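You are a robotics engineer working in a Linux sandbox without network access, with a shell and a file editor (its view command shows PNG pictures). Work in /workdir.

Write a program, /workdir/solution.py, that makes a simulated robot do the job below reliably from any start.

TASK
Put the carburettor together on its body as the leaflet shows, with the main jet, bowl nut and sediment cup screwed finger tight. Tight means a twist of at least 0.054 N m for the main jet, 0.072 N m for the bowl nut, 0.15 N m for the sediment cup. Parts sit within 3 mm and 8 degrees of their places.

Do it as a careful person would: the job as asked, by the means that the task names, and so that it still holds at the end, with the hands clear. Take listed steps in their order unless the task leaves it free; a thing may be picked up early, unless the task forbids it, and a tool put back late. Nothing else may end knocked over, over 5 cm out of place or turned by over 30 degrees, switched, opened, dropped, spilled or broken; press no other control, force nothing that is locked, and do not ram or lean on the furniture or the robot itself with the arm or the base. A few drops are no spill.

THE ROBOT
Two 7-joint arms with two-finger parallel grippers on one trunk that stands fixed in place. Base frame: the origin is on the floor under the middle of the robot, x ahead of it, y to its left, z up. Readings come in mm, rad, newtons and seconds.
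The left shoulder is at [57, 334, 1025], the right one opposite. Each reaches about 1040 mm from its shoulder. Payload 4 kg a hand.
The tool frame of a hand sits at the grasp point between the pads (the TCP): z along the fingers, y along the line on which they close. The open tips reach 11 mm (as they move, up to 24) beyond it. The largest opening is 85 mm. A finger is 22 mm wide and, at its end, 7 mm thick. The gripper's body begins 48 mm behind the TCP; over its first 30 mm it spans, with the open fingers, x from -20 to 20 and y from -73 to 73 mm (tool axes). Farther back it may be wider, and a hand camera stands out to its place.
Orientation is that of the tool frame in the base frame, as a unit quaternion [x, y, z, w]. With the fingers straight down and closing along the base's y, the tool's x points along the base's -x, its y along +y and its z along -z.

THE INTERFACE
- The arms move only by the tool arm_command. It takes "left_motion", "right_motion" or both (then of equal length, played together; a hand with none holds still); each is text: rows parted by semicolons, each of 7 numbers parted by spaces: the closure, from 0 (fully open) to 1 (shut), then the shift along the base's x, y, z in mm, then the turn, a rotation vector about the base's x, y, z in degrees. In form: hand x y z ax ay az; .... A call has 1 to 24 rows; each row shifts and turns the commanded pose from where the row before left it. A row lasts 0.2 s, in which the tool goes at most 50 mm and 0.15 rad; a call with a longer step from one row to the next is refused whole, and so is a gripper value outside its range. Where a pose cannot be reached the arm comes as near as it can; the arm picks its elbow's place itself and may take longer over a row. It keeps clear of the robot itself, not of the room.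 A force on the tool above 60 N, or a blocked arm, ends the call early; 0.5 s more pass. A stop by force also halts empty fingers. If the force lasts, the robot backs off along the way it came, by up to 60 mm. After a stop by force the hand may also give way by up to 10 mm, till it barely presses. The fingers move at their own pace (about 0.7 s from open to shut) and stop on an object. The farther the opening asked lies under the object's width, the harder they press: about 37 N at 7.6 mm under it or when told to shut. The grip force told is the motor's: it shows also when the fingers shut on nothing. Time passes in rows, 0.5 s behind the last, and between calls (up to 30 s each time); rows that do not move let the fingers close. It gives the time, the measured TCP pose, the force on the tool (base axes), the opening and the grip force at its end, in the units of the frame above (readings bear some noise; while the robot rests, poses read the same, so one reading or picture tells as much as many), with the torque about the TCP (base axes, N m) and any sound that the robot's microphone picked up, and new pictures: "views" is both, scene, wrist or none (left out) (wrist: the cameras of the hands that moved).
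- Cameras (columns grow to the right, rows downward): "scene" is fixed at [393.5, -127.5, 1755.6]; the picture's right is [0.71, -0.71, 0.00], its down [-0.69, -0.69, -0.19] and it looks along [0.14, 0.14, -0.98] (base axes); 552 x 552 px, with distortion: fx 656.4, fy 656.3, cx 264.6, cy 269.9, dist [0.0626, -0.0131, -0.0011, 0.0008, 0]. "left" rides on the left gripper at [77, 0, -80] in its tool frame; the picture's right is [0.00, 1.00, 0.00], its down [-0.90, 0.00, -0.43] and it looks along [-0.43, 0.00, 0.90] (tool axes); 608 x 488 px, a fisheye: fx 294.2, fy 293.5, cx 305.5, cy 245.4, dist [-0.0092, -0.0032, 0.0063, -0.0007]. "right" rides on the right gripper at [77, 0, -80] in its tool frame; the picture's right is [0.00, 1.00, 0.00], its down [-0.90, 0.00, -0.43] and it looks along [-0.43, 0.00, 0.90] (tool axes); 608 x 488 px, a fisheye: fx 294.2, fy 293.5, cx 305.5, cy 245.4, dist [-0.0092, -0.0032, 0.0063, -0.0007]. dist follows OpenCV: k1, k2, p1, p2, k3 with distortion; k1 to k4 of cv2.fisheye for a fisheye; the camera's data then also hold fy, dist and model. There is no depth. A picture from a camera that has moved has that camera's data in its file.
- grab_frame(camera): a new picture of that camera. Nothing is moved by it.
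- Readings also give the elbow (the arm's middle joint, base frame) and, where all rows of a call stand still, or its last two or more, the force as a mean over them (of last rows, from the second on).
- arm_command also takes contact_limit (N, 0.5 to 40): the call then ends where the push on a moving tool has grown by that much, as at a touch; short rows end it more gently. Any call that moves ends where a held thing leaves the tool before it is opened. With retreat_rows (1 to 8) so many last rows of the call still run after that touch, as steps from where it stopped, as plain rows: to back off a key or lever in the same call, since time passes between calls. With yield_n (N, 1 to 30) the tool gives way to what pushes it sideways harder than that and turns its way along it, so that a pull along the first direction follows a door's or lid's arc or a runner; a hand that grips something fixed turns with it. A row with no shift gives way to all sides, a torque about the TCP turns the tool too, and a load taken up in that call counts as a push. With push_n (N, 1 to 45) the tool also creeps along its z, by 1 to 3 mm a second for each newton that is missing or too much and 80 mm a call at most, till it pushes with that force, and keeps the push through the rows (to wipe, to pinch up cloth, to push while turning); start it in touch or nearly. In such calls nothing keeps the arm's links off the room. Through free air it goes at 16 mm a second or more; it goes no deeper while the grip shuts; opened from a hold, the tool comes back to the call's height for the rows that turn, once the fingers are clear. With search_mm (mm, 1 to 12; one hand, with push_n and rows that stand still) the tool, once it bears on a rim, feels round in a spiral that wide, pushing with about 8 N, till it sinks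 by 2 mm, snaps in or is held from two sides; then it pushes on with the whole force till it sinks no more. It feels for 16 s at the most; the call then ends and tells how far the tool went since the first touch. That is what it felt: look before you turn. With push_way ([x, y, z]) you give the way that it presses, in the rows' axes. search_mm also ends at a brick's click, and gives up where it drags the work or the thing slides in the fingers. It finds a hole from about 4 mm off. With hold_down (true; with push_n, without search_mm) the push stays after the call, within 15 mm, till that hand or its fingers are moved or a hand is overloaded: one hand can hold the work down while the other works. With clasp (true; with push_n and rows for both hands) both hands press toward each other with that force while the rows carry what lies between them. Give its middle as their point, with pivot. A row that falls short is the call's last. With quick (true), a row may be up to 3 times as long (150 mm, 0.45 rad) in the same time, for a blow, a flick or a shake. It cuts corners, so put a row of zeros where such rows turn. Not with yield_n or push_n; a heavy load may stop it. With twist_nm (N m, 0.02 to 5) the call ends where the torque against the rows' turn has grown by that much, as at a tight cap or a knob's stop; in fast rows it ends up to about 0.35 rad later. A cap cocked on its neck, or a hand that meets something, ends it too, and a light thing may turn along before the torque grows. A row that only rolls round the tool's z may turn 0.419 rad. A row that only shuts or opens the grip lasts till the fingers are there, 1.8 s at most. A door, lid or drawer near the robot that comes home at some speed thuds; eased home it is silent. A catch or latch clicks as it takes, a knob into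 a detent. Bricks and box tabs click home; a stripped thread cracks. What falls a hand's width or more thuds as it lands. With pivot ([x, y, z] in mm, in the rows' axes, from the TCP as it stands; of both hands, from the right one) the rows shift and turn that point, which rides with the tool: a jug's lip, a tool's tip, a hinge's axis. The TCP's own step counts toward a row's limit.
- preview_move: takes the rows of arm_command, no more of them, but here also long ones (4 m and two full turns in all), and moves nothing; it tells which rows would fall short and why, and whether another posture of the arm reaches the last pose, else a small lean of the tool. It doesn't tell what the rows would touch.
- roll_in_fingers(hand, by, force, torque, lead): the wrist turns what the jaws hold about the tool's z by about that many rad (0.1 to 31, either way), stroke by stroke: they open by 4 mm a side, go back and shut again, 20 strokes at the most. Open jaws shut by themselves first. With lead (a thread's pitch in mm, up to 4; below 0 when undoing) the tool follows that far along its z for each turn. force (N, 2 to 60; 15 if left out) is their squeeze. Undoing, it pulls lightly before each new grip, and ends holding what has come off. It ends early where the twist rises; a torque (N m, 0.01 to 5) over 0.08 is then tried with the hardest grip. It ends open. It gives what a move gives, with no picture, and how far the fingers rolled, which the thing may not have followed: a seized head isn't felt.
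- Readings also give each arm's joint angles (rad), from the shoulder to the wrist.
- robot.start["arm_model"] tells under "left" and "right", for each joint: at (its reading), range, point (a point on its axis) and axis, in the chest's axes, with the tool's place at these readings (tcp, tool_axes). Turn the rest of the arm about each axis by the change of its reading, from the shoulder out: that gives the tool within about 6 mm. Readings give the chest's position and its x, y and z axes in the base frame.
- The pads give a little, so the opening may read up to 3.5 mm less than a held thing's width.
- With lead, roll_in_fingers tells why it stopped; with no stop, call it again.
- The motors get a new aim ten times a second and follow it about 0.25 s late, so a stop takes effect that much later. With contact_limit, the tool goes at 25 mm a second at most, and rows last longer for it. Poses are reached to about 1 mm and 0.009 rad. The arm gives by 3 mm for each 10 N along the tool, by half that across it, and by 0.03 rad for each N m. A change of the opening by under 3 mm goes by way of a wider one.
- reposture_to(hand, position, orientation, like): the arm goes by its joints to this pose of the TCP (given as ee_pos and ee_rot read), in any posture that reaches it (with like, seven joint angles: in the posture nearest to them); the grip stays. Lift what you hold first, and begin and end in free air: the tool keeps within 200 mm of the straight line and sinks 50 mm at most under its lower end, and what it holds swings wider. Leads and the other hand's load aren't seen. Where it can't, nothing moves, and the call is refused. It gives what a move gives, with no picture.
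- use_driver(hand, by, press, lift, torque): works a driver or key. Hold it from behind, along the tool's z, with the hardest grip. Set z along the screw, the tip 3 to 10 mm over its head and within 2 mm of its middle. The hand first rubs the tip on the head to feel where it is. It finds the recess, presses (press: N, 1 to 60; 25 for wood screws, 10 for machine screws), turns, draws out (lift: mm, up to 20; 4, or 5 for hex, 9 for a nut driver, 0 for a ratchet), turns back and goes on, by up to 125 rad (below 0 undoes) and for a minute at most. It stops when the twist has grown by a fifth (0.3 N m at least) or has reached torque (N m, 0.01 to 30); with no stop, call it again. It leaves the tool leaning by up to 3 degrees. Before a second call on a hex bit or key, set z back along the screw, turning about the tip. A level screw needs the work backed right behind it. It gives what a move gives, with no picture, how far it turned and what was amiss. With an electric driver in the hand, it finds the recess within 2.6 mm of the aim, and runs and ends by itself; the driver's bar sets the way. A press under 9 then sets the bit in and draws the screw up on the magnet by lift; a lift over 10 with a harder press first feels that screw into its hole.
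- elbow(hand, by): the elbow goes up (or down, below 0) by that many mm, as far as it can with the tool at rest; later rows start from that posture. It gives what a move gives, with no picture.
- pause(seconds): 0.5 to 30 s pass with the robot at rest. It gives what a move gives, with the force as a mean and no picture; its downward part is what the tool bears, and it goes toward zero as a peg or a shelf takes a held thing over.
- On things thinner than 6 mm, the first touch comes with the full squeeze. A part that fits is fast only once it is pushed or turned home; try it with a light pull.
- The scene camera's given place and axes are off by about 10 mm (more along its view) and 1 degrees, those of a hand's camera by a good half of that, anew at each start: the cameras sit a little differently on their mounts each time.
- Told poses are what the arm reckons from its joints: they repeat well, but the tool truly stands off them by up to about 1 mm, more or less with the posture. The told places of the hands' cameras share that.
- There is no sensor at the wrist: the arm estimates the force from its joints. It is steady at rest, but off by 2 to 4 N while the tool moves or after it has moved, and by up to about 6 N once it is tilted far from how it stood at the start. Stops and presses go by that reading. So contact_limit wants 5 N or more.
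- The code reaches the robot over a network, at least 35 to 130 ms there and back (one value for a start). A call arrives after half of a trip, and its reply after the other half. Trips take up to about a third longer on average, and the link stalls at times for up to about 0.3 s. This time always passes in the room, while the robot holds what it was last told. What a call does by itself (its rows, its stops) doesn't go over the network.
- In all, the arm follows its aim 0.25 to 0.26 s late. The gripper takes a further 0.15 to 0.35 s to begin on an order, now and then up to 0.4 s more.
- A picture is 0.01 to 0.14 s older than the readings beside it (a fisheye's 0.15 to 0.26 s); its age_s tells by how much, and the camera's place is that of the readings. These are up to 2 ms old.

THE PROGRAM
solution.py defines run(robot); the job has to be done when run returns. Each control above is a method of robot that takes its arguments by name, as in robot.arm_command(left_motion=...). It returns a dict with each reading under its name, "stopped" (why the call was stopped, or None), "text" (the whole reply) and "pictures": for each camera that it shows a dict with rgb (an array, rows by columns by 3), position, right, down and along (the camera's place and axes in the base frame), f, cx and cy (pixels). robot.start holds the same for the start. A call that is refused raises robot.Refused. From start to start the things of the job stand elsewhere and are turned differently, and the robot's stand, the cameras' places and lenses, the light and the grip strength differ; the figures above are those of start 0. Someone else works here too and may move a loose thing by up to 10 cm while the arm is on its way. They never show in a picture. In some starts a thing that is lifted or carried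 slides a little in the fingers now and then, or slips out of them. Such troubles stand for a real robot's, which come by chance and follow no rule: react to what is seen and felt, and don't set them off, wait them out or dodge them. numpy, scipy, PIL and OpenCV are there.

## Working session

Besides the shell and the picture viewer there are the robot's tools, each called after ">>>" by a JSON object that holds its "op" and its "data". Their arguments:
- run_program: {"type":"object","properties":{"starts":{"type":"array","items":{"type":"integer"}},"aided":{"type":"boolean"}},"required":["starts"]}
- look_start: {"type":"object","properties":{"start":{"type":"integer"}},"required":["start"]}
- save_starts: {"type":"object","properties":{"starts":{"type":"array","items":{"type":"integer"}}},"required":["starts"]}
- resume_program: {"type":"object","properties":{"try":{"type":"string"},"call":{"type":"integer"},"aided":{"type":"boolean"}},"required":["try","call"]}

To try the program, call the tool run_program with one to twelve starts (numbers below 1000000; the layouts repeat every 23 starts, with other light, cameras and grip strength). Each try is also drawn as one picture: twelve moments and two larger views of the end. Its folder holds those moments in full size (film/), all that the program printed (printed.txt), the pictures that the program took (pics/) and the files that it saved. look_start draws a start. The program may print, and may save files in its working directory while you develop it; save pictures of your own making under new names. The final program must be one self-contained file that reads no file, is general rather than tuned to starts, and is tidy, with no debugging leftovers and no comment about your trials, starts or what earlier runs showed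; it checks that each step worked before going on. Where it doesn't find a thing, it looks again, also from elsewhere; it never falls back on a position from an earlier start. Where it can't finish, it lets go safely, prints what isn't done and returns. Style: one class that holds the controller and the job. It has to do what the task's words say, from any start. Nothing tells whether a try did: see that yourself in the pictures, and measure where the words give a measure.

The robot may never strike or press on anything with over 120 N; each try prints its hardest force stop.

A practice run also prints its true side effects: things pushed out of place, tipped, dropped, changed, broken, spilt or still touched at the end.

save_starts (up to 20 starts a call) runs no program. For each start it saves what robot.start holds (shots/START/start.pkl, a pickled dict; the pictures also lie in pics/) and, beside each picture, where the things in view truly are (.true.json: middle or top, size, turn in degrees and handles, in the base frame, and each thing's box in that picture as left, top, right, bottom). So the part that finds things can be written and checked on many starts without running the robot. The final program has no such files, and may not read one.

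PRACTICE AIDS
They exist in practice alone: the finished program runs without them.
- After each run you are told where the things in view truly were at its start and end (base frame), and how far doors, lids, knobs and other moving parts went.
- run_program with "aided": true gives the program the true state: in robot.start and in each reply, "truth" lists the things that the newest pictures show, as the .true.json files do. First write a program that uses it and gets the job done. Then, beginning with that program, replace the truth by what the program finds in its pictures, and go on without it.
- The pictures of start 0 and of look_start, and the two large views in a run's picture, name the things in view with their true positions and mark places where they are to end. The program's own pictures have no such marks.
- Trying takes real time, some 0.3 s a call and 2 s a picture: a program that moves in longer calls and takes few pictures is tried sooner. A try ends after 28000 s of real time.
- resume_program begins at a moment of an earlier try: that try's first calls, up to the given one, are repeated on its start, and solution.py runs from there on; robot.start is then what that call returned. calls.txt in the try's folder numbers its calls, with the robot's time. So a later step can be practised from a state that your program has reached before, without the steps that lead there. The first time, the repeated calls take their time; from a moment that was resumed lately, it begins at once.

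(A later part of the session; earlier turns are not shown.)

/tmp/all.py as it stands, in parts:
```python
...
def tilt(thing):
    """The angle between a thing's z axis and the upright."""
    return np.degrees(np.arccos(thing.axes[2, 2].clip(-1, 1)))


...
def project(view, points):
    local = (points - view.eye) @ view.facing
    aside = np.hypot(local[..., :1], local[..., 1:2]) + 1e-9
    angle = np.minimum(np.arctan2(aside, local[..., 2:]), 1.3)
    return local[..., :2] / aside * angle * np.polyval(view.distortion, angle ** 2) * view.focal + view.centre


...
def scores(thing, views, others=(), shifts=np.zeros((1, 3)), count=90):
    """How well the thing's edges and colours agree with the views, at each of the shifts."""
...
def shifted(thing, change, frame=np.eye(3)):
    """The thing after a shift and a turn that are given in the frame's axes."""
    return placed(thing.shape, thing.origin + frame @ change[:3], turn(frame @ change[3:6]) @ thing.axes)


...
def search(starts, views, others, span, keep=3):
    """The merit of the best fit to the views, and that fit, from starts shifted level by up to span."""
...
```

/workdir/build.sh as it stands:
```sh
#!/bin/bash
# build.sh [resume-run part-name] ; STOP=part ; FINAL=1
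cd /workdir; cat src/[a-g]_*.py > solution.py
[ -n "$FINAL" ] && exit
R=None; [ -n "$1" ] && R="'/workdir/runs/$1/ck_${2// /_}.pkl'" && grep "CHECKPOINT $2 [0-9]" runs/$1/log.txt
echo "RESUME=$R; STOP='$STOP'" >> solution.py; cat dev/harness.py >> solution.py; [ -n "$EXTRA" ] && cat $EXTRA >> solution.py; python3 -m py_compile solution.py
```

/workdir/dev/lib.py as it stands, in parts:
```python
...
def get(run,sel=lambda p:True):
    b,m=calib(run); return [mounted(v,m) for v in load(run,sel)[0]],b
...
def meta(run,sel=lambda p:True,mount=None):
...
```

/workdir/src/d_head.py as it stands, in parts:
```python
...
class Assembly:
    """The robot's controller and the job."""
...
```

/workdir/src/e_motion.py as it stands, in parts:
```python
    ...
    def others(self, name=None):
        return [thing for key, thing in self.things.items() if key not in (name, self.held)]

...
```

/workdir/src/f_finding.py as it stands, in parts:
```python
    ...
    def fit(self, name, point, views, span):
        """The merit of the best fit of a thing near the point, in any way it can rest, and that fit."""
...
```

```bash
cd /workdir && cat src/g_job.py
```

```text
    # ---- taking and carrying parts ----

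    def seat_pose(self, name, grip, height, body=None):
        """The pose of the hand that holds a part upright over its seat, with its middle at this height."""
        body, spec = body or self.things['body'], PARTS[name]
        heading, lean = heading_and_lean(grip.axes.T)
        axes = turn((bearing(body.axes[:, 1]) - (180 if spec.keyed else heading)) * Z)
        if name in HOLDERS:
            # A thin part may tilt a little if the arm needs that to reach.
            axes = turn(np.clip(self.seat_lean(name) - lean, 0, 6) * body.axes[:, 0]) @ axes
        ways = [way for way in spec.turns if all(
            self.reachable(*holding(grip, in_world(body, [*spec.seat[:2], level]), turn(way * Z) @ axes))
            for level in (spec.seat[2], spec.entry + HOVER))] if lean > 30 else []
        return holding(grip, in_world(body, [*spec.seat[:2], height]), turn([*ways, 0][0] * Z) @ axes)

    def seat_lean(self, name):
        spec = PARTS[name]
        return self.least_lean([spec.seat[0], spec.seat[1] - spec.ahead, spec.entry + spec.tips + 12])

    def fits_seat(self, name, grip, most_lean):
        """Whether a part in this grip can go straight to its seat."""
        heading, lean = heading_and_lean(grip.axes.T)
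        return (abs(lean) < most_lean + .5 and (not PARTS[name].keyed or abs(wrap(heading - 180)) < 25)
                and self.reachable(*self.seat_pose(name, grip, PARTS[name].entry + 10)))

    def landing(self, grip, width):
        """The fewest quarter turns off upright in which a gripped part can be set down, and the hand's axes for it."""
        for quarters in 0, 1, -1, 2:
            axes = turn(90 * quarters * grip.axes[1]) @ grip.axes.T
            foot = resting(grip.shape, np.zeros(2), self.table, axes @ grip.axes)
            if self.over_table(*holding(grip, foot.origin, foot.axes), width) > -.5 - .08 * width:
                return abs(quarters), axes
        return 3, self.axes

    def grasps(self, name, thing):
        """Ways to take a part, the handiest first: a cost, the hand's heading, lean and side, and the hold."""
        spec, heights = PARTS[name], thing.shape.points[:, 2]
        level = not 15 < tilt(thing) < 165
        guide = self.things.get(HOLDERS[name][0], thing) if name in RINGS else thing
        along = bearing(guide.axes[:, 0] if level else thing.axes[:, 2])

        def hold(cost, tips, ahead=spec.ahead, deeper=0, usual=False, leans=LEANS,
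                 ways=spec.ways if level else (0, 180), width=spec.width):
            return Record(**locals())

        shallow = max(spec.tips, min(0, heights.min() + .8))
        holds = [hold(0, spec.tips, usual=True)]
        if name == 'fibre washer':
            # From a flat surface only the corners of leaning fingers can take it.
            holds.append(hold(20, 0, -10.8, usual=True, leans=range(45, 61, 5)))
        else:
            holds.append(hold(20 if name in HOLDERS else 3, shallow, usual=True))
        if name not in HOLDERS:
            holds += [hold(8 + abs(ahead) + abs(raised), spec.tips + raised, ahead, deeper)
                      for raised in (-6, -3, 0, 3, 6) for ahead in (0, -4, 4, -8, 8)
                      for deeper in ((0,) if level else (0, 2, 4, 6))]
        # What lies close alongside something else can only be taken by its ends.
        for ahead in 0, -5, 5, -8, 8, -10.5, 10.5:
            if name == 'hinge pin':
                holds.append(hold(30 + abs(ahead), shallow, ahead))
            elif not level and np.ptp(heights) > spec.width:
                holds += [hold(30 + abs(ahead) - deeper, 0, ahead, deeper, ways=(90, 270), width=np.ptp(heights),
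                               leans=range(-15, 31, 5)) for deeper in (0, 2, 4, 6)]
        options = []
        for each in holds:
            for way, skew in product(each.ways, (0,) if level and name != 'hinge pin' else (0, -10, 10)):
                roll = abs(wrap(along + way + skew - bearing(thing.origin - self.shoulder)))
                cost = each.cost + 2 * abs(skew) + roll / 40 + max(0, roll - 150) / 2 + spec.keyed * abs(wrap(2 * way)) / 10
                options += [(cost + (tilt(thing) < 15) * abs(lean), along + way + skew, lean, side, each)
                            for lean in each.leans for side in {spec.aside, -spec.aside}]
        return sorted(options, key=lambda option: option[0])

    def choose_grasp(self, name, thing):
        """The cost of the best grip to take a part in, that grip, and whether it suits the seat."""
        spec = PARTS[name]
        most_lean = self.seat_lean(name) + spec.leeway
        waist = thing.shape.points[np.linalg.norm(thing.shape.points[:, :2], axis=1) > spec.width / 2 - 1.2, 2]
        waist = np.arange(waist.min(), waist.max(), .25)[:, None] * Z
        points = self.obstacles(name)
        distances = np.linalg.norm(points - thing.origin, axis=1)
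        near = np.vstack([points[distances < 45], np.zeros(3)])
        points = np.vstack([points[distances < 350][::5], near])
        best = np.inf, None, None
        for cost, heading, lean, side, hold in self.grasps(name, thing):
            if cost >= best[0]:
                break
            axes, width = hand_axes(heading, lean), hold.width
            tcp = in_world(thing, hold.tips * Z) - axes @ [hold.ahead, side, fingertip(width) - hold.deeper]
            lacking = .7 - self.over_table(tcp, axes, width)
            if abs(lean) > 15 and lacking > .35:
                tcp += lacking / axes[2, 0] * axes[:, 0]
                cost += 100 * (name in HOLDERS)
            grip = changed(grip_on(thing, tcp, axes), width=width)
            spine = in_world(grip, waist)
            within_pads = np.minimum(11 - abs(spine[:, 0]), fingertip(width) - spine[:, 2])
            overlap = (within_pads > 0).sum() / 4
            if (self.over_table(tcp, axes, width) < .35 or overlap < min(3.5, len(waist) / 12)
                    or self.room(tcp, axes, width + PLAY, near) < .4):
                continue
            cost += 15 * sum(np.linalg.norm(turn_between(axes, failed)) < 8 for _, failed in self.failures)
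            direct = hold.usual and (name == 'hinge pin' or self.fits_seat(name, grip, most_lean))
            if not direct:
                quarters = self.landing(grip, width)[0]
                cost += 40 + 2 * max(0, 6 - overlap) + 12 * max(0, 3 - within_pads.max())
                cost += QUARTER_COST * quarters + abs(lean) * (quarters >= round(tilt(thing) / 90) > 0)
            poses = [(tcp - back * axes[:, 2], axes) for back in (0, 12, 25)] + [(tcp + 25 * Z, axes)]
            if cost < best[0] and all(self.reachable(*pose, MOST_ROLL) for pose in poses):
                room = min([self.room(*pose, width, points) for pose in poses[::3]]
                           + [self.room(*pose, width + PLAY, points) for pose in poses[:3]])
                cost += 5 * max(0, 4 - room)
                if room > .4 and cost < best[0]:
                    best = cost, grip, direct
        return best

    def pick(self, name, grip):
        """Takes a part in this grip and lifts it."""
        thing, spec, others = self.things[name], PARTS[name], self.others(name)
        tcp, axes = holding(grip, thing.origin, thing.axes)
        back = 8 + fingertip(grip.width) - in_world(grip, grip.shape.points)[:, 2].min()
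        self.reach(tcp - (back + 12) * axes[:, 2], axes)
        self.open_to(grip.width + PLAY)
        self.move(tcp - back * axes[:, 2], axes)
        views = [self.picture()]
        thing = refine(thing, views, others, [1, 1, 0, 0, 0, 2])
        if merit(thing, views, others)[0] < .6 * spec.sign:
            raise Mishap('it has been moved')
        tcp, axes = holding(grip, thing.origin, thing.axes)
        if self.feel_to(tcp, axes) > 2.5:
            raise Mishap('the fingers met something')
        if np.linalg.norm((tcp - self.tcp)[:2]) > .5:
            self.move(np.r_[tcp[:2], self.tcp[2]])
        press = 0
        if thing.origin[2] < self.table + 4 or name in HOLDERS and grip.origin[2] > fingertip(grip.width) - 1:
            # A thin part is only caught by fingertips that stand on what it lies on.
            self.feel_to(self.tcp - 5 * Z)
            thing.origin[2] += np.clip(self.tcp[2] - tcp[2] + .7, -1, 1)
            if name in RINGS:
                press = 3
                self.move(self.tcp - press * Z, pace=2)
        self.open_to(grip.width - 4 if endwise(grip) else spec.squeeze)
        self.note(self.robot.pause(seconds=.5))
        if not spec.slipped < self.gap < grip.width + 3:
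            raise Mishap('the fingers missed it')
        del self.things[name]
        self.held, self.grip, self.glimpses = name, grip_on(thing, self.tcp, self.axes), []
        self.grip.origin[1] = grip.origin[1]
        if name == 'hinge pin':
            self.grip.axes = hand_axes(180, self.seat_lean(name)).T
        elif not endwise(grip):
            spine = self.grip.axes[:, 2]
            self.grip.axes = turn(np.degrees(np.cross(spine, unit(spine * [1, 0, 1])))) @ self.grip.axes
        self.first_grip = self.grip
        self.move(self.tcp + (6 + press) * Z, pace=2)
        self.move(self.tcp + 19 * Z, pace=7)

    def slid_grip(self, views, slack):
        """The grip that the views show, if the part has slid in the fingers."""
        spec, grip = PARTS[self.held], self.grip
        same = refine(grip, views, [], slack + [1, 0, 0, 0, 0, 0])
        edges, colours = scores(same, views, count=200)[:, 0]
        if self.glimpses and edges + colours > spec.sign and abs(same.origin - grip.origin)[0] > 1.3:
            return same
        slides = [(along, pitch, 0) for along in range(-9, 13, 3) for pitch in (-15, 0, 15)]
        slides += [(0, 0, way) for way in (-24, -12, 12, 24) if self.held == 'float']
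        options = [(max(.8 * spec.sign, edges + colours + .07), None)]
        for along, pitch, way in slides if self.held != 'hinge pin' else ():
            fit = refine(shifted(grip, np.r_[0, 0, along, 0, pitch, way]), views, [],
                         slack + [1, 0, 2, 0, 5, 5 * bool(way)], count=120)
            score = scores(fit, views, count=200)[:, 0]
            turned = np.linalg.norm(turn_between(grip.axes, fit.axes)) > 6
            if score[1] > colours - .01 and (turned or np.linalg.norm(fit.origin - grip.origin) > 1.5):
                options.append((score.sum() - .05 * turned, fit))
        return best_of(options)[1]

    def see_grip(self):
        """Learns from one more picture how the part sits in the fingers; returns that picture."""
        spec, view = PARTS[self.held], self.picture()
        latest = [from_hand(view, self.others())]
        sag = spec.sag
        slack = np.array([.3, .1, 2, sag, sag, 1] if spec.aside else [.4 * sag, .1, .05, .1, sag, 3 * sag])
        slid = self.slid_grip(latest, slack)
        if slid:
            self.grip = self.first_grip = slid
            if self.glimpses and self.held not in RINGS:
                raise Mishap('it has slid in the fingers')
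            self.glimpses = []
        self.glimpses += latest
        self.grip = refine(self.first_grip, self.glimpses, [], slack)
        return view

    def set_down(self):
        """Puts the held part on a free place in easy reach, as near to upright as the grip allows."""
        grip, attitude = self.grip, self.landing(self.grip, self.gap)[1]
        heading = heading_and_lean(attitude)[0]
        points, body = self.obstacles()[::5], self.things['body']
        options = []
        for point in in_world(body, grid(340, 100, 0, step=20.) + [17, -50, 0]):
            space = np.linalg.norm((points - point)[:, :2], axis=1).min() - grip.shape.radius
            cost = (max(0, 40 - space) * 3 + np.linalg.norm((point - self.tcp)[:2]) / 6
                    + 50 * sum(np.linalg.norm(point - place) < 30 for place, _ in self.failures)
                    + max(0, -90 - in_thing(body, point)[1]) / 3
                    + max(0, abs(np.linalg.norm((point - self.shoulder)[:2]) - 490) - 130))
            options += [(cost + abs(abs(roll) - 90) / 3, point, roll) for roll in range(-150, 151, 30) if space > 15]
        for rank, (_, point, roll) in enumerate(sorted(options, key=lambda option: option[0])):
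            axes = turn((bearing(point - self.shoulder) + roll - heading) * Z) @ attitude
            thing = resting(grip.shape, point, self.table, axes @ grip.axes)
            tcp = holding(grip, thing.origin, thing.axes)[0]
            tcp[2] -= min(0, self.over_table(tcp, axes, self.gap))
            if all(self.reachable(place, axes) and self.room(place, axes, self.gap + PLAY, points) > 10
                   for place in (tcp, tcp + 25 * Z, tcp - 30 * axes[:, 2])):
                # What does not stand yet should lie so that the next grip can turn it further.
                quarters = round(tilt(thing) / 90)
                if not quarters or rank > 40 or self.choose_grasp(self.held, thing)[0] < 30 + QUARTER_COST * quarters:
                    break
        else:
            raise Mishap('there is no place to put it down')
        self.failures.append((point, axes))
        self.reach(tcp + 25 * Z, axes)
        if self.feel_to(tcp - 8 * Z, axes) > 16:
            raise Mishap('it met something over the table')
        self.failures.pop()
        self.release(PLAY)
        self.move(self.tcp - 30 * axes[:, 2], pace=6)

    def release(self, play):
        self.let_go()
        self.open_to(self.gap + play)

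    def fetch(self, name):
        """Gets a part into a grip that suits its seat, putting it down in between if need be."""
        for _ in range(TRIES):
            self.locate(name)
            ends = [self.things[name]]
            if PARTS[name].reversible and tilt(ends[0]) > 15:
                ends.append(shifted(ends[0], np.r_[0, 0, 0, 180 * X], ends[0].axes))
            (_, grip, direct), self.things[name] = min(((self.choose_grasp(name, end), end) for end in ends),
                                                       key=lambda option: option[0][0])
            self.failures.append((ends[0].origin, self.things[name].axes @ grip.axes.T if grip else np.eye(3)))
            if grip is None:
                raise Mishap('the hand cannot get at it')
            self.handled.add(name)
            self.pick(name, grip)
            self.failures.pop()
            if not endwise(grip):
                self.see_grip()
            if direct:
                return
            self.set_down()
        raise Mishap('it will not stand')

    # ---- putting parts in ----

    def sway_down(self):
        """Works a lightly held ring over its boss, so that an edge that hangs on the top comes free."""
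        start, forward = self.tcp, self.things['body'].axes[:, 1]
        for along, down in (0, 2.5), (-1.5, 2.5), (-1.5, 3.5), (1.5, 3.5), (1.5, 5), (0, 5):
            self.move(start + along * forward - down * Z)

    def shed(self, name):
        """Waits for a ring to fall that clings to the finger inside it, and keeps it over its seat meanwhile."""
        seat, height = in_world(self.things['body'], PARTS[name].seat), self.tcp[2]
        for _ in range(4 * TRIES):
            worth, ring = search([self.things[name]], [self.picture()], self.others(name), 4)
            if worth < .8 * PARTS[name].sign:
                return
            if np.linalg.norm((seat - ring.origin)[:2]) > 1:
                self.move(np.r_[(self.tcp + seat - ring.origin)[:2], height])
            self.note(self.robot.pause(seconds=15))

    def bed_down(self):
        """Centres the bowl seal between the fingers and presses it onto the flange, from two sides."""
        body = self.things['body']

        def at(height, gap):
            return in_world(body, (height + fingertip(gap)) * Z)

        for way in 0, 90:
            axes = hand_axes(bearing(body.axes[:, 1]) + way, 0)
            self.open_to(74)
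            self.reach(at(110, 74), axes)
            self.move(at(72, 74), axes, pace=10)
            self.feel_to(at(60.7, 60), axes)
            self.open_to(59.5)
            self.open_to(64)
            self.move(at(72, 64), axes, pace=6)
            self.open_to(55.5)
            self.steer(at(69, 55.5), axes, fingertip(55.5) * Z, .4)
            self.feel_to(at(59, 55.5), axes)
            self.move(at(110, 55.5), axes, pace=10)

    def insert(self, name):
        """Lowers the held part into its seat as far as the fingers can take it."""
        spec, body = PARTS[name], self.things['body']
        self.reach(*self.seat_pose(name, self.grip, spec.entry + HOVER))
        for attempt, offset in enumerate(FEELS @ body.axes.T):
            for height in (8, 1.2) if attempt == 0 else (1.2,):
                view = self.see_grip()
                covers = self.others('body') + [carried(self.grip, self.tcp, self.axes)]
                body = refine(body, [view], covers, [1, 1, 0, 0, 0, 0], count=900)
                tcp, axes = self.seat_pose(name, self.grip, spec.entry + height, body)
                tcp[2] += max(0, spec.floor - 1 - self.over_table(tcp, axes, self.gap))
                if self.feel_to(tcp + offset, axes) > 2.5:
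                    raise Mishap('it met something over its seat')
            if self.state['stopped']:
                tcp[2] = self.tcp[2] + 1
            foot = in_world(self.grip, self.grip.shape.points[:, 2].min() * Z)
            self.steer(tcp + offset, axes, foot * [not spec.aside, not spec.aside, 1], spec.within)
            if name == 'cup seal':
                self.sway_down()
            if spec.floor:
                depth = self.over_table(self.tcp, self.axes, self.gap) - spec.floor
                short = self.feel_to(self.tcp - depth * Z) if depth > .7 else 0
            else:
                self.feel_to(self.tcp - (spec.entry + 3.2 - spec.rest) * Z)
                short = carried(self.grip, self.tcp, self.axes).origin[2] - self.table - spec.rest
            if short < spec.give:
                return
            self.move(np.r_[self.tcp[:2], tcp[2] + 1], pace=4)
        raise Mishap('it does not go in')

    def roll(self, name, depth):
        """Rolls a part so far down its thread, keeping the fingers on it; returns whether the twist stopped that."""
        spec = PARTS[name]
        tips = self.tcp + fingertip(spec.width) * self.axes[:, 2]
        for turns in np.arange(2, 1.2 * depth / spec.pitch + 3, 2):
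            self.note(self.robot.roll_in_fingers(hand='right', by=4 * np.pi, force=15, torque=1.7 * spec.twist,
                                                 lead=spec.pitch))
            self.closure = float(np.clip(1 - self.gap / 85, 0, 1))
            reason = self.state['text'].split('fingers rolled')[-1].partition('stopped:')[2]
            stood = 'twist' in reason or 'too hard' in reason
            down = depth if stood else min(depth, turns * spec.pitch)
            self.move(tips - down * Z - fingertip(spec.width) * self.axes[:, 2])
            if stood:
                return True
        return False

    def tighten(self, name):
        """Turns a part on with the hardest grip until the fingers slip; returns whether it stood against them."""
        spec = PARTS[name]
        for stroke in range(TRIES):
            self.spin(np.degrees(self.state['right_joint angles'][6]) - 40, pace=20)
            self.open_to(0)
            self.note(self.robot.pause(seconds=.5))
            gaps = [self.gap]
            if self.gap < spec.slipped:
                self.open_to(spec.width + PLAY)
                break
            stood = self.spin(23, twist_nm=spec.twist + .03)
            # The corners of a hexagon that stays put force the fingers apart.
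            while len(gaps) < 5 and self.gap < min(gaps) + .7:
                gaps.append(self.gap)
                self.spin(14)
            slipped = self.gap >= min(gaps) + .7
            self.open_to(spec.width + PLAY)
            if slipped or stood and stroke:
                return True
        return False

    def screw(self, name):
        """Screws the held part down until it is tight, and feels whether it is all the way down."""
        spec = PARTS[name]
        self.let_go()
        tcp, axes = self.tcp, self.axes
        depth = proud = spec.rest - spec.seat[2]
        for _ in range(TRIES):
            stood = self.roll(name, max(proud, 0))
            tight = self.tighten(name) or stood
            self.move(self.tcp + 25 * Z, pace=7)
            proud = self.touch(np.add(spec.seat, [3, -2, SHAPES[name].points[:, 2].max()]))
            self.things[name].origin[2] = self.table + spec.seat[2] + proud
            if not -2 < proud < depth - 1:
                raise Mishap('its thread did not catch')
            if tight and proud < 1.5:
                return
            self.open_to(spec.width + PLAY)
            self.reach(tcp + 25 * Z, axes)
            self.feel_to(tcp - (depth - proud) * Z, axes)
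        raise Mishap('it does not get tight')

    def tube_shows(self):
        """Whether the tube's brass end shows at the bottom of the post's bore."""
        body = self.things['body']
        for roll in 0, 140, 70:
            view = self.look(in_world(body, 80 * Z), roll, 30, 70)
            pixels = project(view, in_world(body, grid(1, 1, 0, step=.5) + 74 * Z))
            red, blue, green = np.exp(sample(view.colours, pixels[None])[0].T)
            if (green * ((red + 1) / 2 - blue)).mean() > PARTS['emulsion tube'].proof:
                return True
        return False

    def shows(self, name, seat):
        """Whether pictures show a part in its seat; if it is stuck above that, it is noted so."""
        others, views = self.others(name), [self.look(seat.origin, -70, 10, 70, name=name)]
        for roll in 70, 0:
            views.append(self.look(seat.origin, roll, 10, 70, name=name))
            fits = [refine(shifted(seat, np.r_[rise * Z, 0, 0, 0]), views, others, slack) for rise, slack in (
                (0, [.5, .5, .3, 1, 1, 2]), (5, [1, 1, 2, 5, 5, 5]), (10, [1, 1, 2, 5, 5, 5]))]
            worth = merit(fits[0], views, others)[0]
            stuck = best_of([(merit(fit, views, others)[0], fit) for fit in fits[1:]])
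            self.report(name, worth, stuck, seat, views)
            if worth > max(PARTS[name].proof, stuck[0] - .15):
                return True
        if stuck[0] > max(LIKELY, worth):
            self.things[name] = stuck[1]
        return False

    def seated(self, name):
        """Looks whether a part is in its seat, and notes it there if so."""
        body = self.things['body']
        seat = placed(SHAPES[name], in_world(body, PARTS[name].seat), body.axes @ turn(-90 * Z))
        there = self.tube_shows() if name == 'emulsion tube' else self.shows(name, seat)
        if there:
            self.things[name] = seat
        return there

    def assemble(self, name):
        """Puts one part in and makes sure of it."""
        spec, last = PARTS[name], self.things.get(name)
        if last and not spec.pitch and np.linalg.norm((in_thing(self.things['body'], last.origin) - spec.seat)[:2]) < 15:
            if self.seated(name):
                return
        self.fetch(name)
        self.insert(name)
        if spec.pitch:
            self.screw(name)
            self.things[name] = placed(SHAPES[name], in_world(self.things['body'], spec.seat))
            return
        self.release(spec.play)
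        if name == 'bowl seal':
            self.shed(name)
        self.move(self.tcp + 35 * Z, pace=7)
        if name == 'bowl seal':
            self.bed_down()
        if not self.seated(name):
            raise Mishap('it is not in its seat')

    def recover(self):
        """After a mishap: puts down what the hand holds, and gets it clear."""
        for _ in range(TRIES):
            try:
                if self.held is None:
                    self.open_to(self.gap + 4)
                    self.move(self.tcp - 30 * self.axes[:, 2], pace=7)
                else:
                    self.move(self.tcp + 25 * Z * (self.tcp[2] < self.table + 150), pace=7)
                    self.set_down()
                return
            except (Mishap, self.robot.Refused) as mishap:
                print(f'While making room: {mishap}')
        if self.held:
            self.let_go()
            self.feel_to(np.r_[self.tcp[:2], self.table])
            self.open_to(self.gap + PLAY)

    def persist(self, what, deed, *arguments):
        """Whether a deed succeeds within a few tries."""
        self.failures = []
        for _ in range(2 * TRIES):
            try:
                deed(*arguments)
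                return True
            except (Mishap, self.robot.Refused) as mishap:
                print(f'{what}: {mishap}')
                self.recover()
            except Lost as loss:
                print(f'{what}: {loss}')
                break
        return False

    def run(self):
        self.park_left_hand()
        left = list(PARTS)
        if self.persist('survey', self.survey):
            while left and self.persist(left[0], self.assemble, left[0]):
                left.pop(0)
        self.move(self.tcp + 80 * Z)
        print('Not put in: ' + ', '.join(left) if left else 'The carburettor is together.')


def run(robot):
    Assembly(robot).run()
```

```bash
cd /workdir && cat src/e_motion.py
```

```text
    # ---- the arm ----

    def note(self, reply):
        self.state.update(reply)
        self.tcp = np.array(self.state['right_ee_pos'])
        self.axes = Rotation.from_quat(self.state['right_ee_rot']).as_matrix()
        self.gap = self.state['right_finger_gap']
        return self.state['stopped']

    def send(self, steps, **options):
        """Plays rows of shifts and turns; returns why they were stopped, or None."""
        rows = [' '.join(f'{value:.4f}' for value in (self.closure, *step)) for step in steps]
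        for first in range(0, len(rows), 24):
            motion = ';'.join(rows[first:first + 24])
            if self.note(self.robot.arm_command(right_motion=motion, **options)) or 'out of reach' in self.state['text']:
                break
        if self.held and (self.gap < PARTS[self.held].slipped or 'left the tool' in (self.state['stopped'] or '')):
            name = self.held
            self.let_go()
            self.things[name].origin[2] = self.table + 10
            raise Mishap('it slipped out of the fingers')
        return self.state['stopped']

    def let_go(self):
        """Notes the held part as loose, where it is now."""
        self.things[self.held] = carried(self.grip, self.tcp, self.axes)
        self.held = self.grip = None

    def open_to(self, gap):
        self.closure = float(np.clip(1 - gap / 85, 0, 1))
        self.send([np.zeros(6)])

    def move(self, tcp, axes=None, pace=20, **options):
        """A straight move, at most pace mm a row."""
        step = np.r_[tcp - self.tcp, np.zeros(3) if axes is None else turn_between(self.axes, axes)]
        count = int(max(np.linalg.norm(step[:3]) / pace, np.linalg.norm(step[3:]) / 8)) + 1
        return self.send([step / count] * count, **options)

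    def spin(self, degrees, pace=3, **options):
        """Turns the hand about its fingers' axis, at most pace degrees a row."""
        count = int(abs(degrees) / pace) + 1
        return self.send([np.r_[0, 0, 0, degrees / count * self.axes[:, 2]]] * count, **options)

    def feel_to(self, tcp, axes=None):
        """A slow move that ends at a touch; returns how far short it ended."""
        self.move(tcp, axes, pace=2, contact_limit=6)
        return np.linalg.norm(tcp - self.tcp)

    def steer(self, tcp, axes, point, within):
        """Takes a pose so that this point in the tool's axes is within so many mm, closer than shifts alone can."""
        for _ in range(45):
            lever = self.axes @ point
            shift = tcp - self.tcp
            miss = (shift + axes @ point - lever) * [1, 1, 0]
            if np.linalg.norm(miss) < within and abs(shift[2]) < .7:
                return
            if np.linalg.norm(shift[:2]) > .8 or abs(shift[2]) > .7:
                step = np.r_[.7 * shift, 0, 0, 0]
            elif np.linalg.norm(turn_between(self.axes, axes)[:2]) > 1.5:
                step = np.r_[miss, turn_between(self.axes, axes) / 2]
            else:
                step = np.r_[0, 0, 0, np.degrees(.8 * np.cross(lever, miss)[:2] / (lever @ lever)), 0]
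            self.send([step])
        raise Mishap('the arm does not come to the spot')

    def polar(self, tcp, axes):
        """A pose as the wrist's radius and azimuth about the shoulder, height, roll and lean."""
        heading, lean = heading_and_lean(axes)
        wrist = tcp - self.hand_length * hand_axes(heading, lean)[:, 2] - self.shoulder
        return np.array([np.hypot(*wrist[:2]), bearing(wrist), tcp[2], wrap(heading - bearing(wrist)), lean])

    def cartesian(self, radius, azimuth, height, roll, lean):
        """The inverse of polar, with the radius kept to what the arm can do."""
        axes = hand_axes(azimuth + roll, lean)
        rise = height - self.hand_length * axes[2, 2] - self.shoulder[2]
        radius = np.clip(radius, LEAST_RADIUS, np.sqrt((self.links.sum() - 4) ** 2 - rise ** 2))
        wrist = self.shoulder + turn(azimuth * Z) @ [radius, 0, rise]
        return wrist + self.hand_length * axes[:, 2], axes

    def posture(self, tcp, axes):
        """The joint angles for a pose, with the elbow at its highest."""
        wrist = tcp - self.hand_length * axes[:, 2] - self.shoulder
        upper, fore, span = *self.links, np.linalg.norm(wrist)
        bend = np.arccos(np.clip((span ** 2 - upper ** 2 - fore ** 2) / (2 * upper * fore), -1, 1))
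        pitch = np.arccos(wrist[2] / span) - np.arctan2(fore * np.sin(bend), upper + fore * np.cos(bend))
        azimuth = np.arctan2(wrist[1], wrist[0])
        forearm = Rotation.from_euler('ZY', [azimuth, pitch + bend]).as_matrix()
        swing, flex, roll = Rotation.from_matrix(forearm.T @ axes * [-1, -1, 1]).as_euler('ZYZ')
        return np.array([azimuth, pitch, 0, bend, -swing, flex, -roll])

    def reachable(self, tcp, axes, most_roll=EASY_ROLL):
        """Whether the arm can take the pose with its wrist neither straight nor at a stop."""
        place = self.polar(tcp, axes)
        span = np.linalg.norm(tcp - self.hand_length * axes[:, 2] - self.shoulder)
        swing, flex, roll = np.degrees(self.posture(tcp, axes)[4:])
        return (place[0] > LEAST_RADIUS - .1 and place[1] < MOST_AZIMUTH and span < self.links.sum() - 3.9
                and 11 < flex < 113 and abs(swing) < 110 and max(abs(roll), abs(place[3])) <= most_roll)

    def least_lean(self, point):
        """The least lean with which the fingertips reach a point in the body's axes."""
        body = self.things['body']
        attitudes = [hand_axes(bearing(body.axes[:, 1]), lean) for lean in range(15)]
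        return np.argmax([self.reachable(in_world(body, point) - fingertip(0) * axes[:, 2], axes) for axes in attitudes])

    def others(self, name=None):
        return [thing for key, thing in self.things.items() if key not in (name, self.held)]

    def obstacles(self, name=None):
        """Points on the surfaces of all known things but this one and the held one."""
        return np.vstack([np.zeros((1, 3))] + [in_world(thing, thing.shape.points) for thing in self.others(name)])

    def room(self, tcp, axes, gap, points, grip=None):
        """The least distance from the hand, and a thing in its grip, to the points and to the wall behind the table."""
        local = (points - tcp) @ axes
        low, high = hand_boxes(gap)
        mirrored = np.c_[local[:, 0], abs(local[:, 1]), local[:, 2]]
        boxes = [(mirrored, *box) for box in zip(low, high, MARGINS)]
        if grip is not None:
            load = in_world(grip, grip.shape.points)
            boxes.append((local, load.min(0), load.max(0), 0))
        squares = [(np.maximum(np.maximum(low - cloud, cloud - high), 0) ** 2).sum(1) for cloud, low, high, _ in boxes]
        distances = [np.sqrt(square.min()) - box[3] for square, box in zip(squares, boxes)]
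        if 'body' in self.things:
            body = self.things['body']
            distances.append(TABLE[3] - in_thing(body, tcp)[1] - reach_of_hand(body.axes[:, 1] @ axes, gap))
        return min(distances)

    def over_table(self, tcp, axes, gap):
        """The least height of the hand over the table."""
        return tcp[2] - self.table - reach_of_hand(-axes[2], gap)

    def travel(self, tcp, axes):
        """Goes to a pose in free air, round or over whatever is in the way; returns whether it got there."""
        start, end = self.polar(self.tcp, self.axes), self.polar(tcp, axes)
        wrist = np.degrees(self.state['right_joint angles'][6])
        start[3] = wrist + wrap(start[3] - wrist)
        points = self.obstacles()[::5]
        span = np.linalg.norm(tcp - self.tcp) / 20 + abs(end - start)[3:].max() / 8
        routes = []
        for inward, upward, upright in DETOURS:
            shares = np.linspace(0, 1, int(span + (inward + upward) / 10) + 4)
            bulge = np.minimum(1, 5 * np.minimum(shares, 1 - shares))
            ahead = np.clip(1.2 * shares - .1, 0, 1) if upward else shares
            places = start + np.outer(ahead, end - start) + np.outer(bulge, [-inward, 0, upward, 0, 0])
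            places[:, 4] -= upright * bulge * places[:, 4].clip(0)
            route = [self.cartesian(*place) for place in places]
            rooms = np.array([self.room(*pose, self.gap, points, self.grip) for pose in route])
            wanted = np.minimum(22, np.minimum(rooms[0] + 100 * shares, rooms[-1] + 100 * (1 - shares)))
            awkward = sum(not self.reachable(*pose, 180) for pose in route[1:-1])
            routes.append(((rooms - wanted).min() - 2 * min(awkward, 5), route))
            if routes[-1][0] > -2:
                break
        ease, route = best_of(routes)
        if ease < -40:
            return False
        poses = [(self.tcp, self.axes)] + route[1:]
        steps = np.array([np.r_[b[0] - a[0], turn_between(a[1], b[1])] for a, b in zip(poses, poses[1:])])
        if self.send(paced(steps, 45 if self.held is None else 30)):
            raise Mishap('the hand was stopped on its way')
        self.raise_elbow()
        return np.linalg.norm(poses[-1][0] - self.tcp) < 8 and np.linalg.norm(turn_between(self.axes, poses[-1][1])) < 5

    def reach(self, tcp, axes):
        if not self.travel(tcp, axes):
            raise Mishap('the arm did not get there')

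    def raise_elbow(self):
        highest = self.shoulder[2] + self.links[0] * np.cos(self.posture(self.tcp, self.axes)[1])
        droop = highest - self.state['right_elbow'][2]
        if droop > 30:
            self.note(self.robot.elbow(hand='right', by=droop - 5))

    def viewpoint(self, target, roll=0, lean=-10, back=75, aside=0, name=None):
        """The free pose nearest to the wished one whose fingers point at the target, with nothing between."""
        options = []
        for extra in 0, 25, 50, 100, 200:
            for turned in range(-150, 151, 15):
                for leaned in range(-30, 61, 10):
                    axes = hand_axes(bearing(target - self.shoulder) + turned, leaned)
                    wished = target - axes @ [0, aside, back + extra]
                    cost = abs(turned - roll) / 3 + abs(leaned - lean) + extra
                    options.append((cost, wished, axes))
        points, others = self.obstacles()[::5], self.others(name)
        best = np.inf, None
        for cost, wished, axes in sorted(options, key=lambda option: option[0]):
            if cost >= best[0]:
                break
            pose = self.cartesian(*self.polar(wished, axes))
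            cost += 1.5 * np.linalg.norm(pose[0] - wished)
            if cost < best[0] and self.over_table(*pose, self.gap) > 25 and self.reachable(*pose):
                if name is not None:
                    cost += 60 * hidden(pose[0] + pose[1] @ CAMERA, target + grid(3, 3, 3, step=3), others).mean()
                if cost < best[0] and self.room(*pose, self.gap, points) > 12:
                    best = cost, pose
        if best[1] is None:
            raise Mishap('the hand cannot look there')
        return best[1]

    def park_left_hand(self):
        start = np.array(self.state['left_ee_pos'])
        shoulder = self.shoulder * [1, -1, 1]
        swing = wrap(bearing(PARKED) - bearing(start - shoulder))
        step = np.r_[shoulder + PARKED - start, 0, 0, swing] / 20
        row = ' '.join(f'{value:.3f}' for value in (0, *step))
        self.note(self.robot.arm_command(left_motion=';'.join([row] * 20)))
```

```bash
cd /workdir/dev && cat lib.py && cat > t1.py <<'EOF'
from lib import *
def job(v):
    s=Assembly.__new__(Assembly); s.things={k:t for k,t in v.things.items() if k!='float needle'}; s.held=None; s.table=s.things['body'].origin[2]; s.handled={'float needle'}; return s
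cases=[]
import glob,os
for run in ['045_start53','039_start32','039_start44','045_start47','039_start41','045_start46','039_start45','045_start54','045_start56','045_start57','045_start58','045_start60','045_start62']:
    try: V=meta(run,lambda p:p['part']=='float needle' and p['n']<310)
    except Exception as e: print(run,e); continue
    for a,b in zip(V,V[1:]):
        T=b.p['truth'].get('float needle')
        if 'look_closely' in a.p['stack'] and 'look_closely' in b.p['stack'] and b.n-a.n<5 and T and np.linalg.norm(b.p['P']-T['centre'])<95 and T['centre'][2]<770 and T['tilt']>20: cases.append((run,a,b,T))
tiles=[]
for run,a,b,T in cases:
    s=job(b); c=np.array(T['centre'],float); m,t=s.fit('float needle',c+[1,1,0],[a,b],10)
    f=shifted(t,np.r_[0,0,0,180*X],t.axes); o=s.others(); m2,f=search([f],[a,b],o,5)
    print(' ',run[4:],b.n,'%.2f flipped %.2f'%(m,m2),(t.origin-c).round(1),(f.origin-c).round(1),round(tilt(t)),T['tilt'],scores(t,[a,b],o)[:,0],scores(f,[a,b],o)[:,0])
    for v in a,b:
        px=project(v,c[None])[0].astype(int); im=cv2.imread(v.path) if hasattr(v,'path') else None
        col=v.colours; im=np.exp(np.dstack([col[...,1]+col[...,2],col[...,2],col[...,0]+col[...,2]]))*120
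        x,y=px.clip(40,[568,448]); tiles.append(cv2.resize(im[y-40:y+40,x-40:x+40].clip(0,255).astype(np.uint8),None,fx=2.4,fy=2.4,interpolation=cv2.INTER_CUBIC))
while len(tiles)%8: tiles.append(tiles[0]*0)
cv2.imwrite('../v/a.png',np.vstack([np.hstack(tiles[i:i+8]) for i in range(0,len(tiles),8)]))
EOF
cd /workdir && FINAL=1 ./build.sh && cd dev && time python3 t1.py
```

```text
import pickle,json,sys,time,glob,os
from sheet import sheet,draw
import base
exec(compile(''.join(open(f).read() for f in sorted(glob.glob('/workdir/src/[a-g]_*.py'))),'/tmp/all.py','exec'))
open('/tmp/all.py','w').write(''.join(open(f).read() for f in sorted(glob.glob('/workdir/src/[a-g]_*.py'))))
np.set_printoptions(precision=2,suppress=True,linewidth=170)
YAW45=(0,1,2,3,5,10,12,13,14,17,22)
def rough(k):
    B=json.load(open('/workdir/dev/bodies.json')); B['0']=[692,26]; B['8']=[406,-571]; B['19']=[505.5,-172.2]
    Rb=turn((-45 if k in YAW45 else -90)*Z); return placed(BODY,np.r_[B[str(k)][:2],740]-Rb@[17.5,1.3,0],Rb)
def load(run,sel=lambda p:True):
    S=[p for p in pickle.load(open(f'/workdir/runs/{run}/shots.pkl','rb')) if sel(p)]; V=[]
    for p in S:
        v=new_view(p,p['P'],p['R'],p['gap']); v.rgb=p['rgb']; v.tag=p['tag']; v.truth=p.get('truth'); V.append(v)
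    return V,np.r_[(S[0]['position']-S[0]['P'])@V[0].told,0,0,0]
def overlay(v,things,centre,half,n=400,others=(),count=400):
    c=project(v,np.array(centre,float)); r=half*294/np.linalg.norm(v.eye-centre); k=n/(2*r)
    im=cv2.warpAffine(v.rgb,np.float32([[k,0,(r-c[0])*k],[0,k,(r-c[1])*k]]),(n,n),flags=cv2.INTER_CUBIC)
    for t in things:
        e=shown(t,v,others,count)[0]
        if len(e): draw(im,(project(v,in_world(t,e[:,:3]))-c+r)*k,(255,0,255))
    return im
def calib(run):
    f=f'/workdir/runs/{run}/cal.pkl'; k=int(run.split('start')[1])%23
    if not os.path.exists(f):
        V,m=load(run,lambda p:p['tag'] in('body','survey')); b,m=calibrate(rough(k),V[:6],m); b,m=calibrate(b,V,m)
        pickle.dump((b.origin,b.axes,m),open(f,'wb'))
    o,a,m=pickle.load(open(f,'rb')); return placed(BODY,o,a),m
def get(run,sel=lambda p:True):
    b,m=calib(run); return [mounted(v,m) for v in load(run,sel)[0]],b
def tru(v,name=None):
    for t in v.truth or []:
        if t['name']==(name or v.tag): return t
RUNS=[os.path.basename(r) for r in sorted(glob.glob('/workdir/runs/02[789]_*'))]
def truthing(t):
    n=t['name']; c=np.array(t['centre'],float); R=turn(t['yaw']*Z)
    if n=='float': R=turn((t['yaw']-90)*Z)
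    if n=='hinge pin': R=R@turn(90*Z)
    if n=='carburettor leaflet': return placed(LEAFLET,np.r_[c[:2],740]-R@[0,96,0],R)
    if 'board' in n or 'rest' in n: c[2]=740
    return placed(SHAPES[n],c,R)
def alltruth(V):
    T={}
    for v in V:
        for t in v.truth or []: T.setdefault(t['name'],t)
    return T
def starttruth(k):
    T={}
    for c in ['scene','left','right']:
        for t in json.load(open(f'/workdir/shots/{k%23}/pics/000_{c}.true.json'))['things']: T[t['name']]=t
    return T
RUNS=[r for r in RUNS if r<'029']
SH={**SHAPES,'body':BODY,'leaflet':LEAFLET}
def meta(run,sel=lambda p:True,mount=None):
    M=pickle.load(open(f'/workdir/runs/{run}/meta.pkl','rb')); V=[]
    F=sorted(glob.glob(f'/workdir/runs/{run}/pics/*_right.png'),key=lambda f:int(os.path.basename(f).split('_')[0]))[-len(M):]
    for p,f in zip(M,F):
        if not sel(p): continue
        p['rgb']=cv2.imread(f)[:,:,::-1].copy()
        v=mounted(new_view(p,p['P'],p['R'],p['gap']),M[-1]['mount'] if mount is None else mount); v.rgb=p['rgb']; v.p=p; v.n=p['n']
        v.things={k:placed(SH[k],*t) for k,t in p.get('things',{}).items()}; V.append(v)
    return V
def whole(v,things,count=600):
    im=v.rgb.copy()
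    for t in things:
        e=shown(t,v,things,count)[0]
        for u in project(v,in_world(t,e[:,:3])).round().astype(int): im[u[1],u[0]]=(255,0,255)
    return im
  start53 184 0.28 flipped 0.23 [-0.3 -1.1 -0.4] [-1.6 -1.9 -0.4] 90 90 [0.24 0.06] [0.24 0.01]
  start53 209 0.26 flipped 0.18 [-0.2  0.4 -0.4] [ 0.8  1.6 -0.4] 90 90 [0.2  0.08] [0.18 0.02]
  start53 233 0.27 flipped 0.21 [-0.1 -0.5 -0.4] [ 2.5  2.2 -0.4] 90 90 [0.21 0.07] [0.2  0.03]
  start53 258 0.28 flipped 0.26 [ 4.7 -0.7 -0.4] [ 0.7 -0.2 -0.4] 90 90 [0.26 0.04] [0.19 0.09]
  start53 272 0.29 flipped 0.26 [ 4.7 -0.5 -0.4] [ 0.8 -0.3 -0.3] 90 90 [0.27 0.03] [0.2  0.09]
  start53 298 0.31 flipped 0.26 [-0.2 -0.3 -0.3] [ 0.3 -0.4 -0.4] 180 178 [0.26 0.08] [ 0.29 -0.04]
  start32 172 0.33 flipped 0.27 [ 0.1 -0.  -0.4] [-0.2  2.7 -0.4] 90 90 [0.27 0.09] [0.26 0.04]
  start44 173 0.34 flipped 0.25 [-0.6 -0.6 -1.1] [ 4.3  2.6 -1. ] 90 90 [0.29 0.07] [0.24 0.04]
  start44 197 0.35 flipped 0.26 [-0.8 -1.3 -1.1] [ 2.3  0.9 -1.2] 90 90 [0.29 0.08] [0.25 0.03]
  start47 170 0.28 flipped 0.21 [ 0.8  0.1 -0.4] [ 1.2 -0.8 -0.3] 90 90 [0.23 0.06] [0.23 0.01]
  start41 162 0.29 flipped 0.20 [ 0.2  0.2 -0.4] [ 0.5  2.3 -0.4] 90 90 [0.24 0.07] [0.23 0.01]
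  start41 188 0.29 flipped 0.22 [ 0.4 -0.3 -0.4] [-0.1 -1.2 -0.4] 90 90 [0.24 0.07] [0.22 0.02]
  start56 279 0.29 flipped 0.21 [ 0.7  0.1 -0.5] [ 0.   1.3 -0.5] 90 90 [0.24 0.06] [0.23 0.01]
real	0m26.644s
user	0m25.848s
sys	0m0.368s
```

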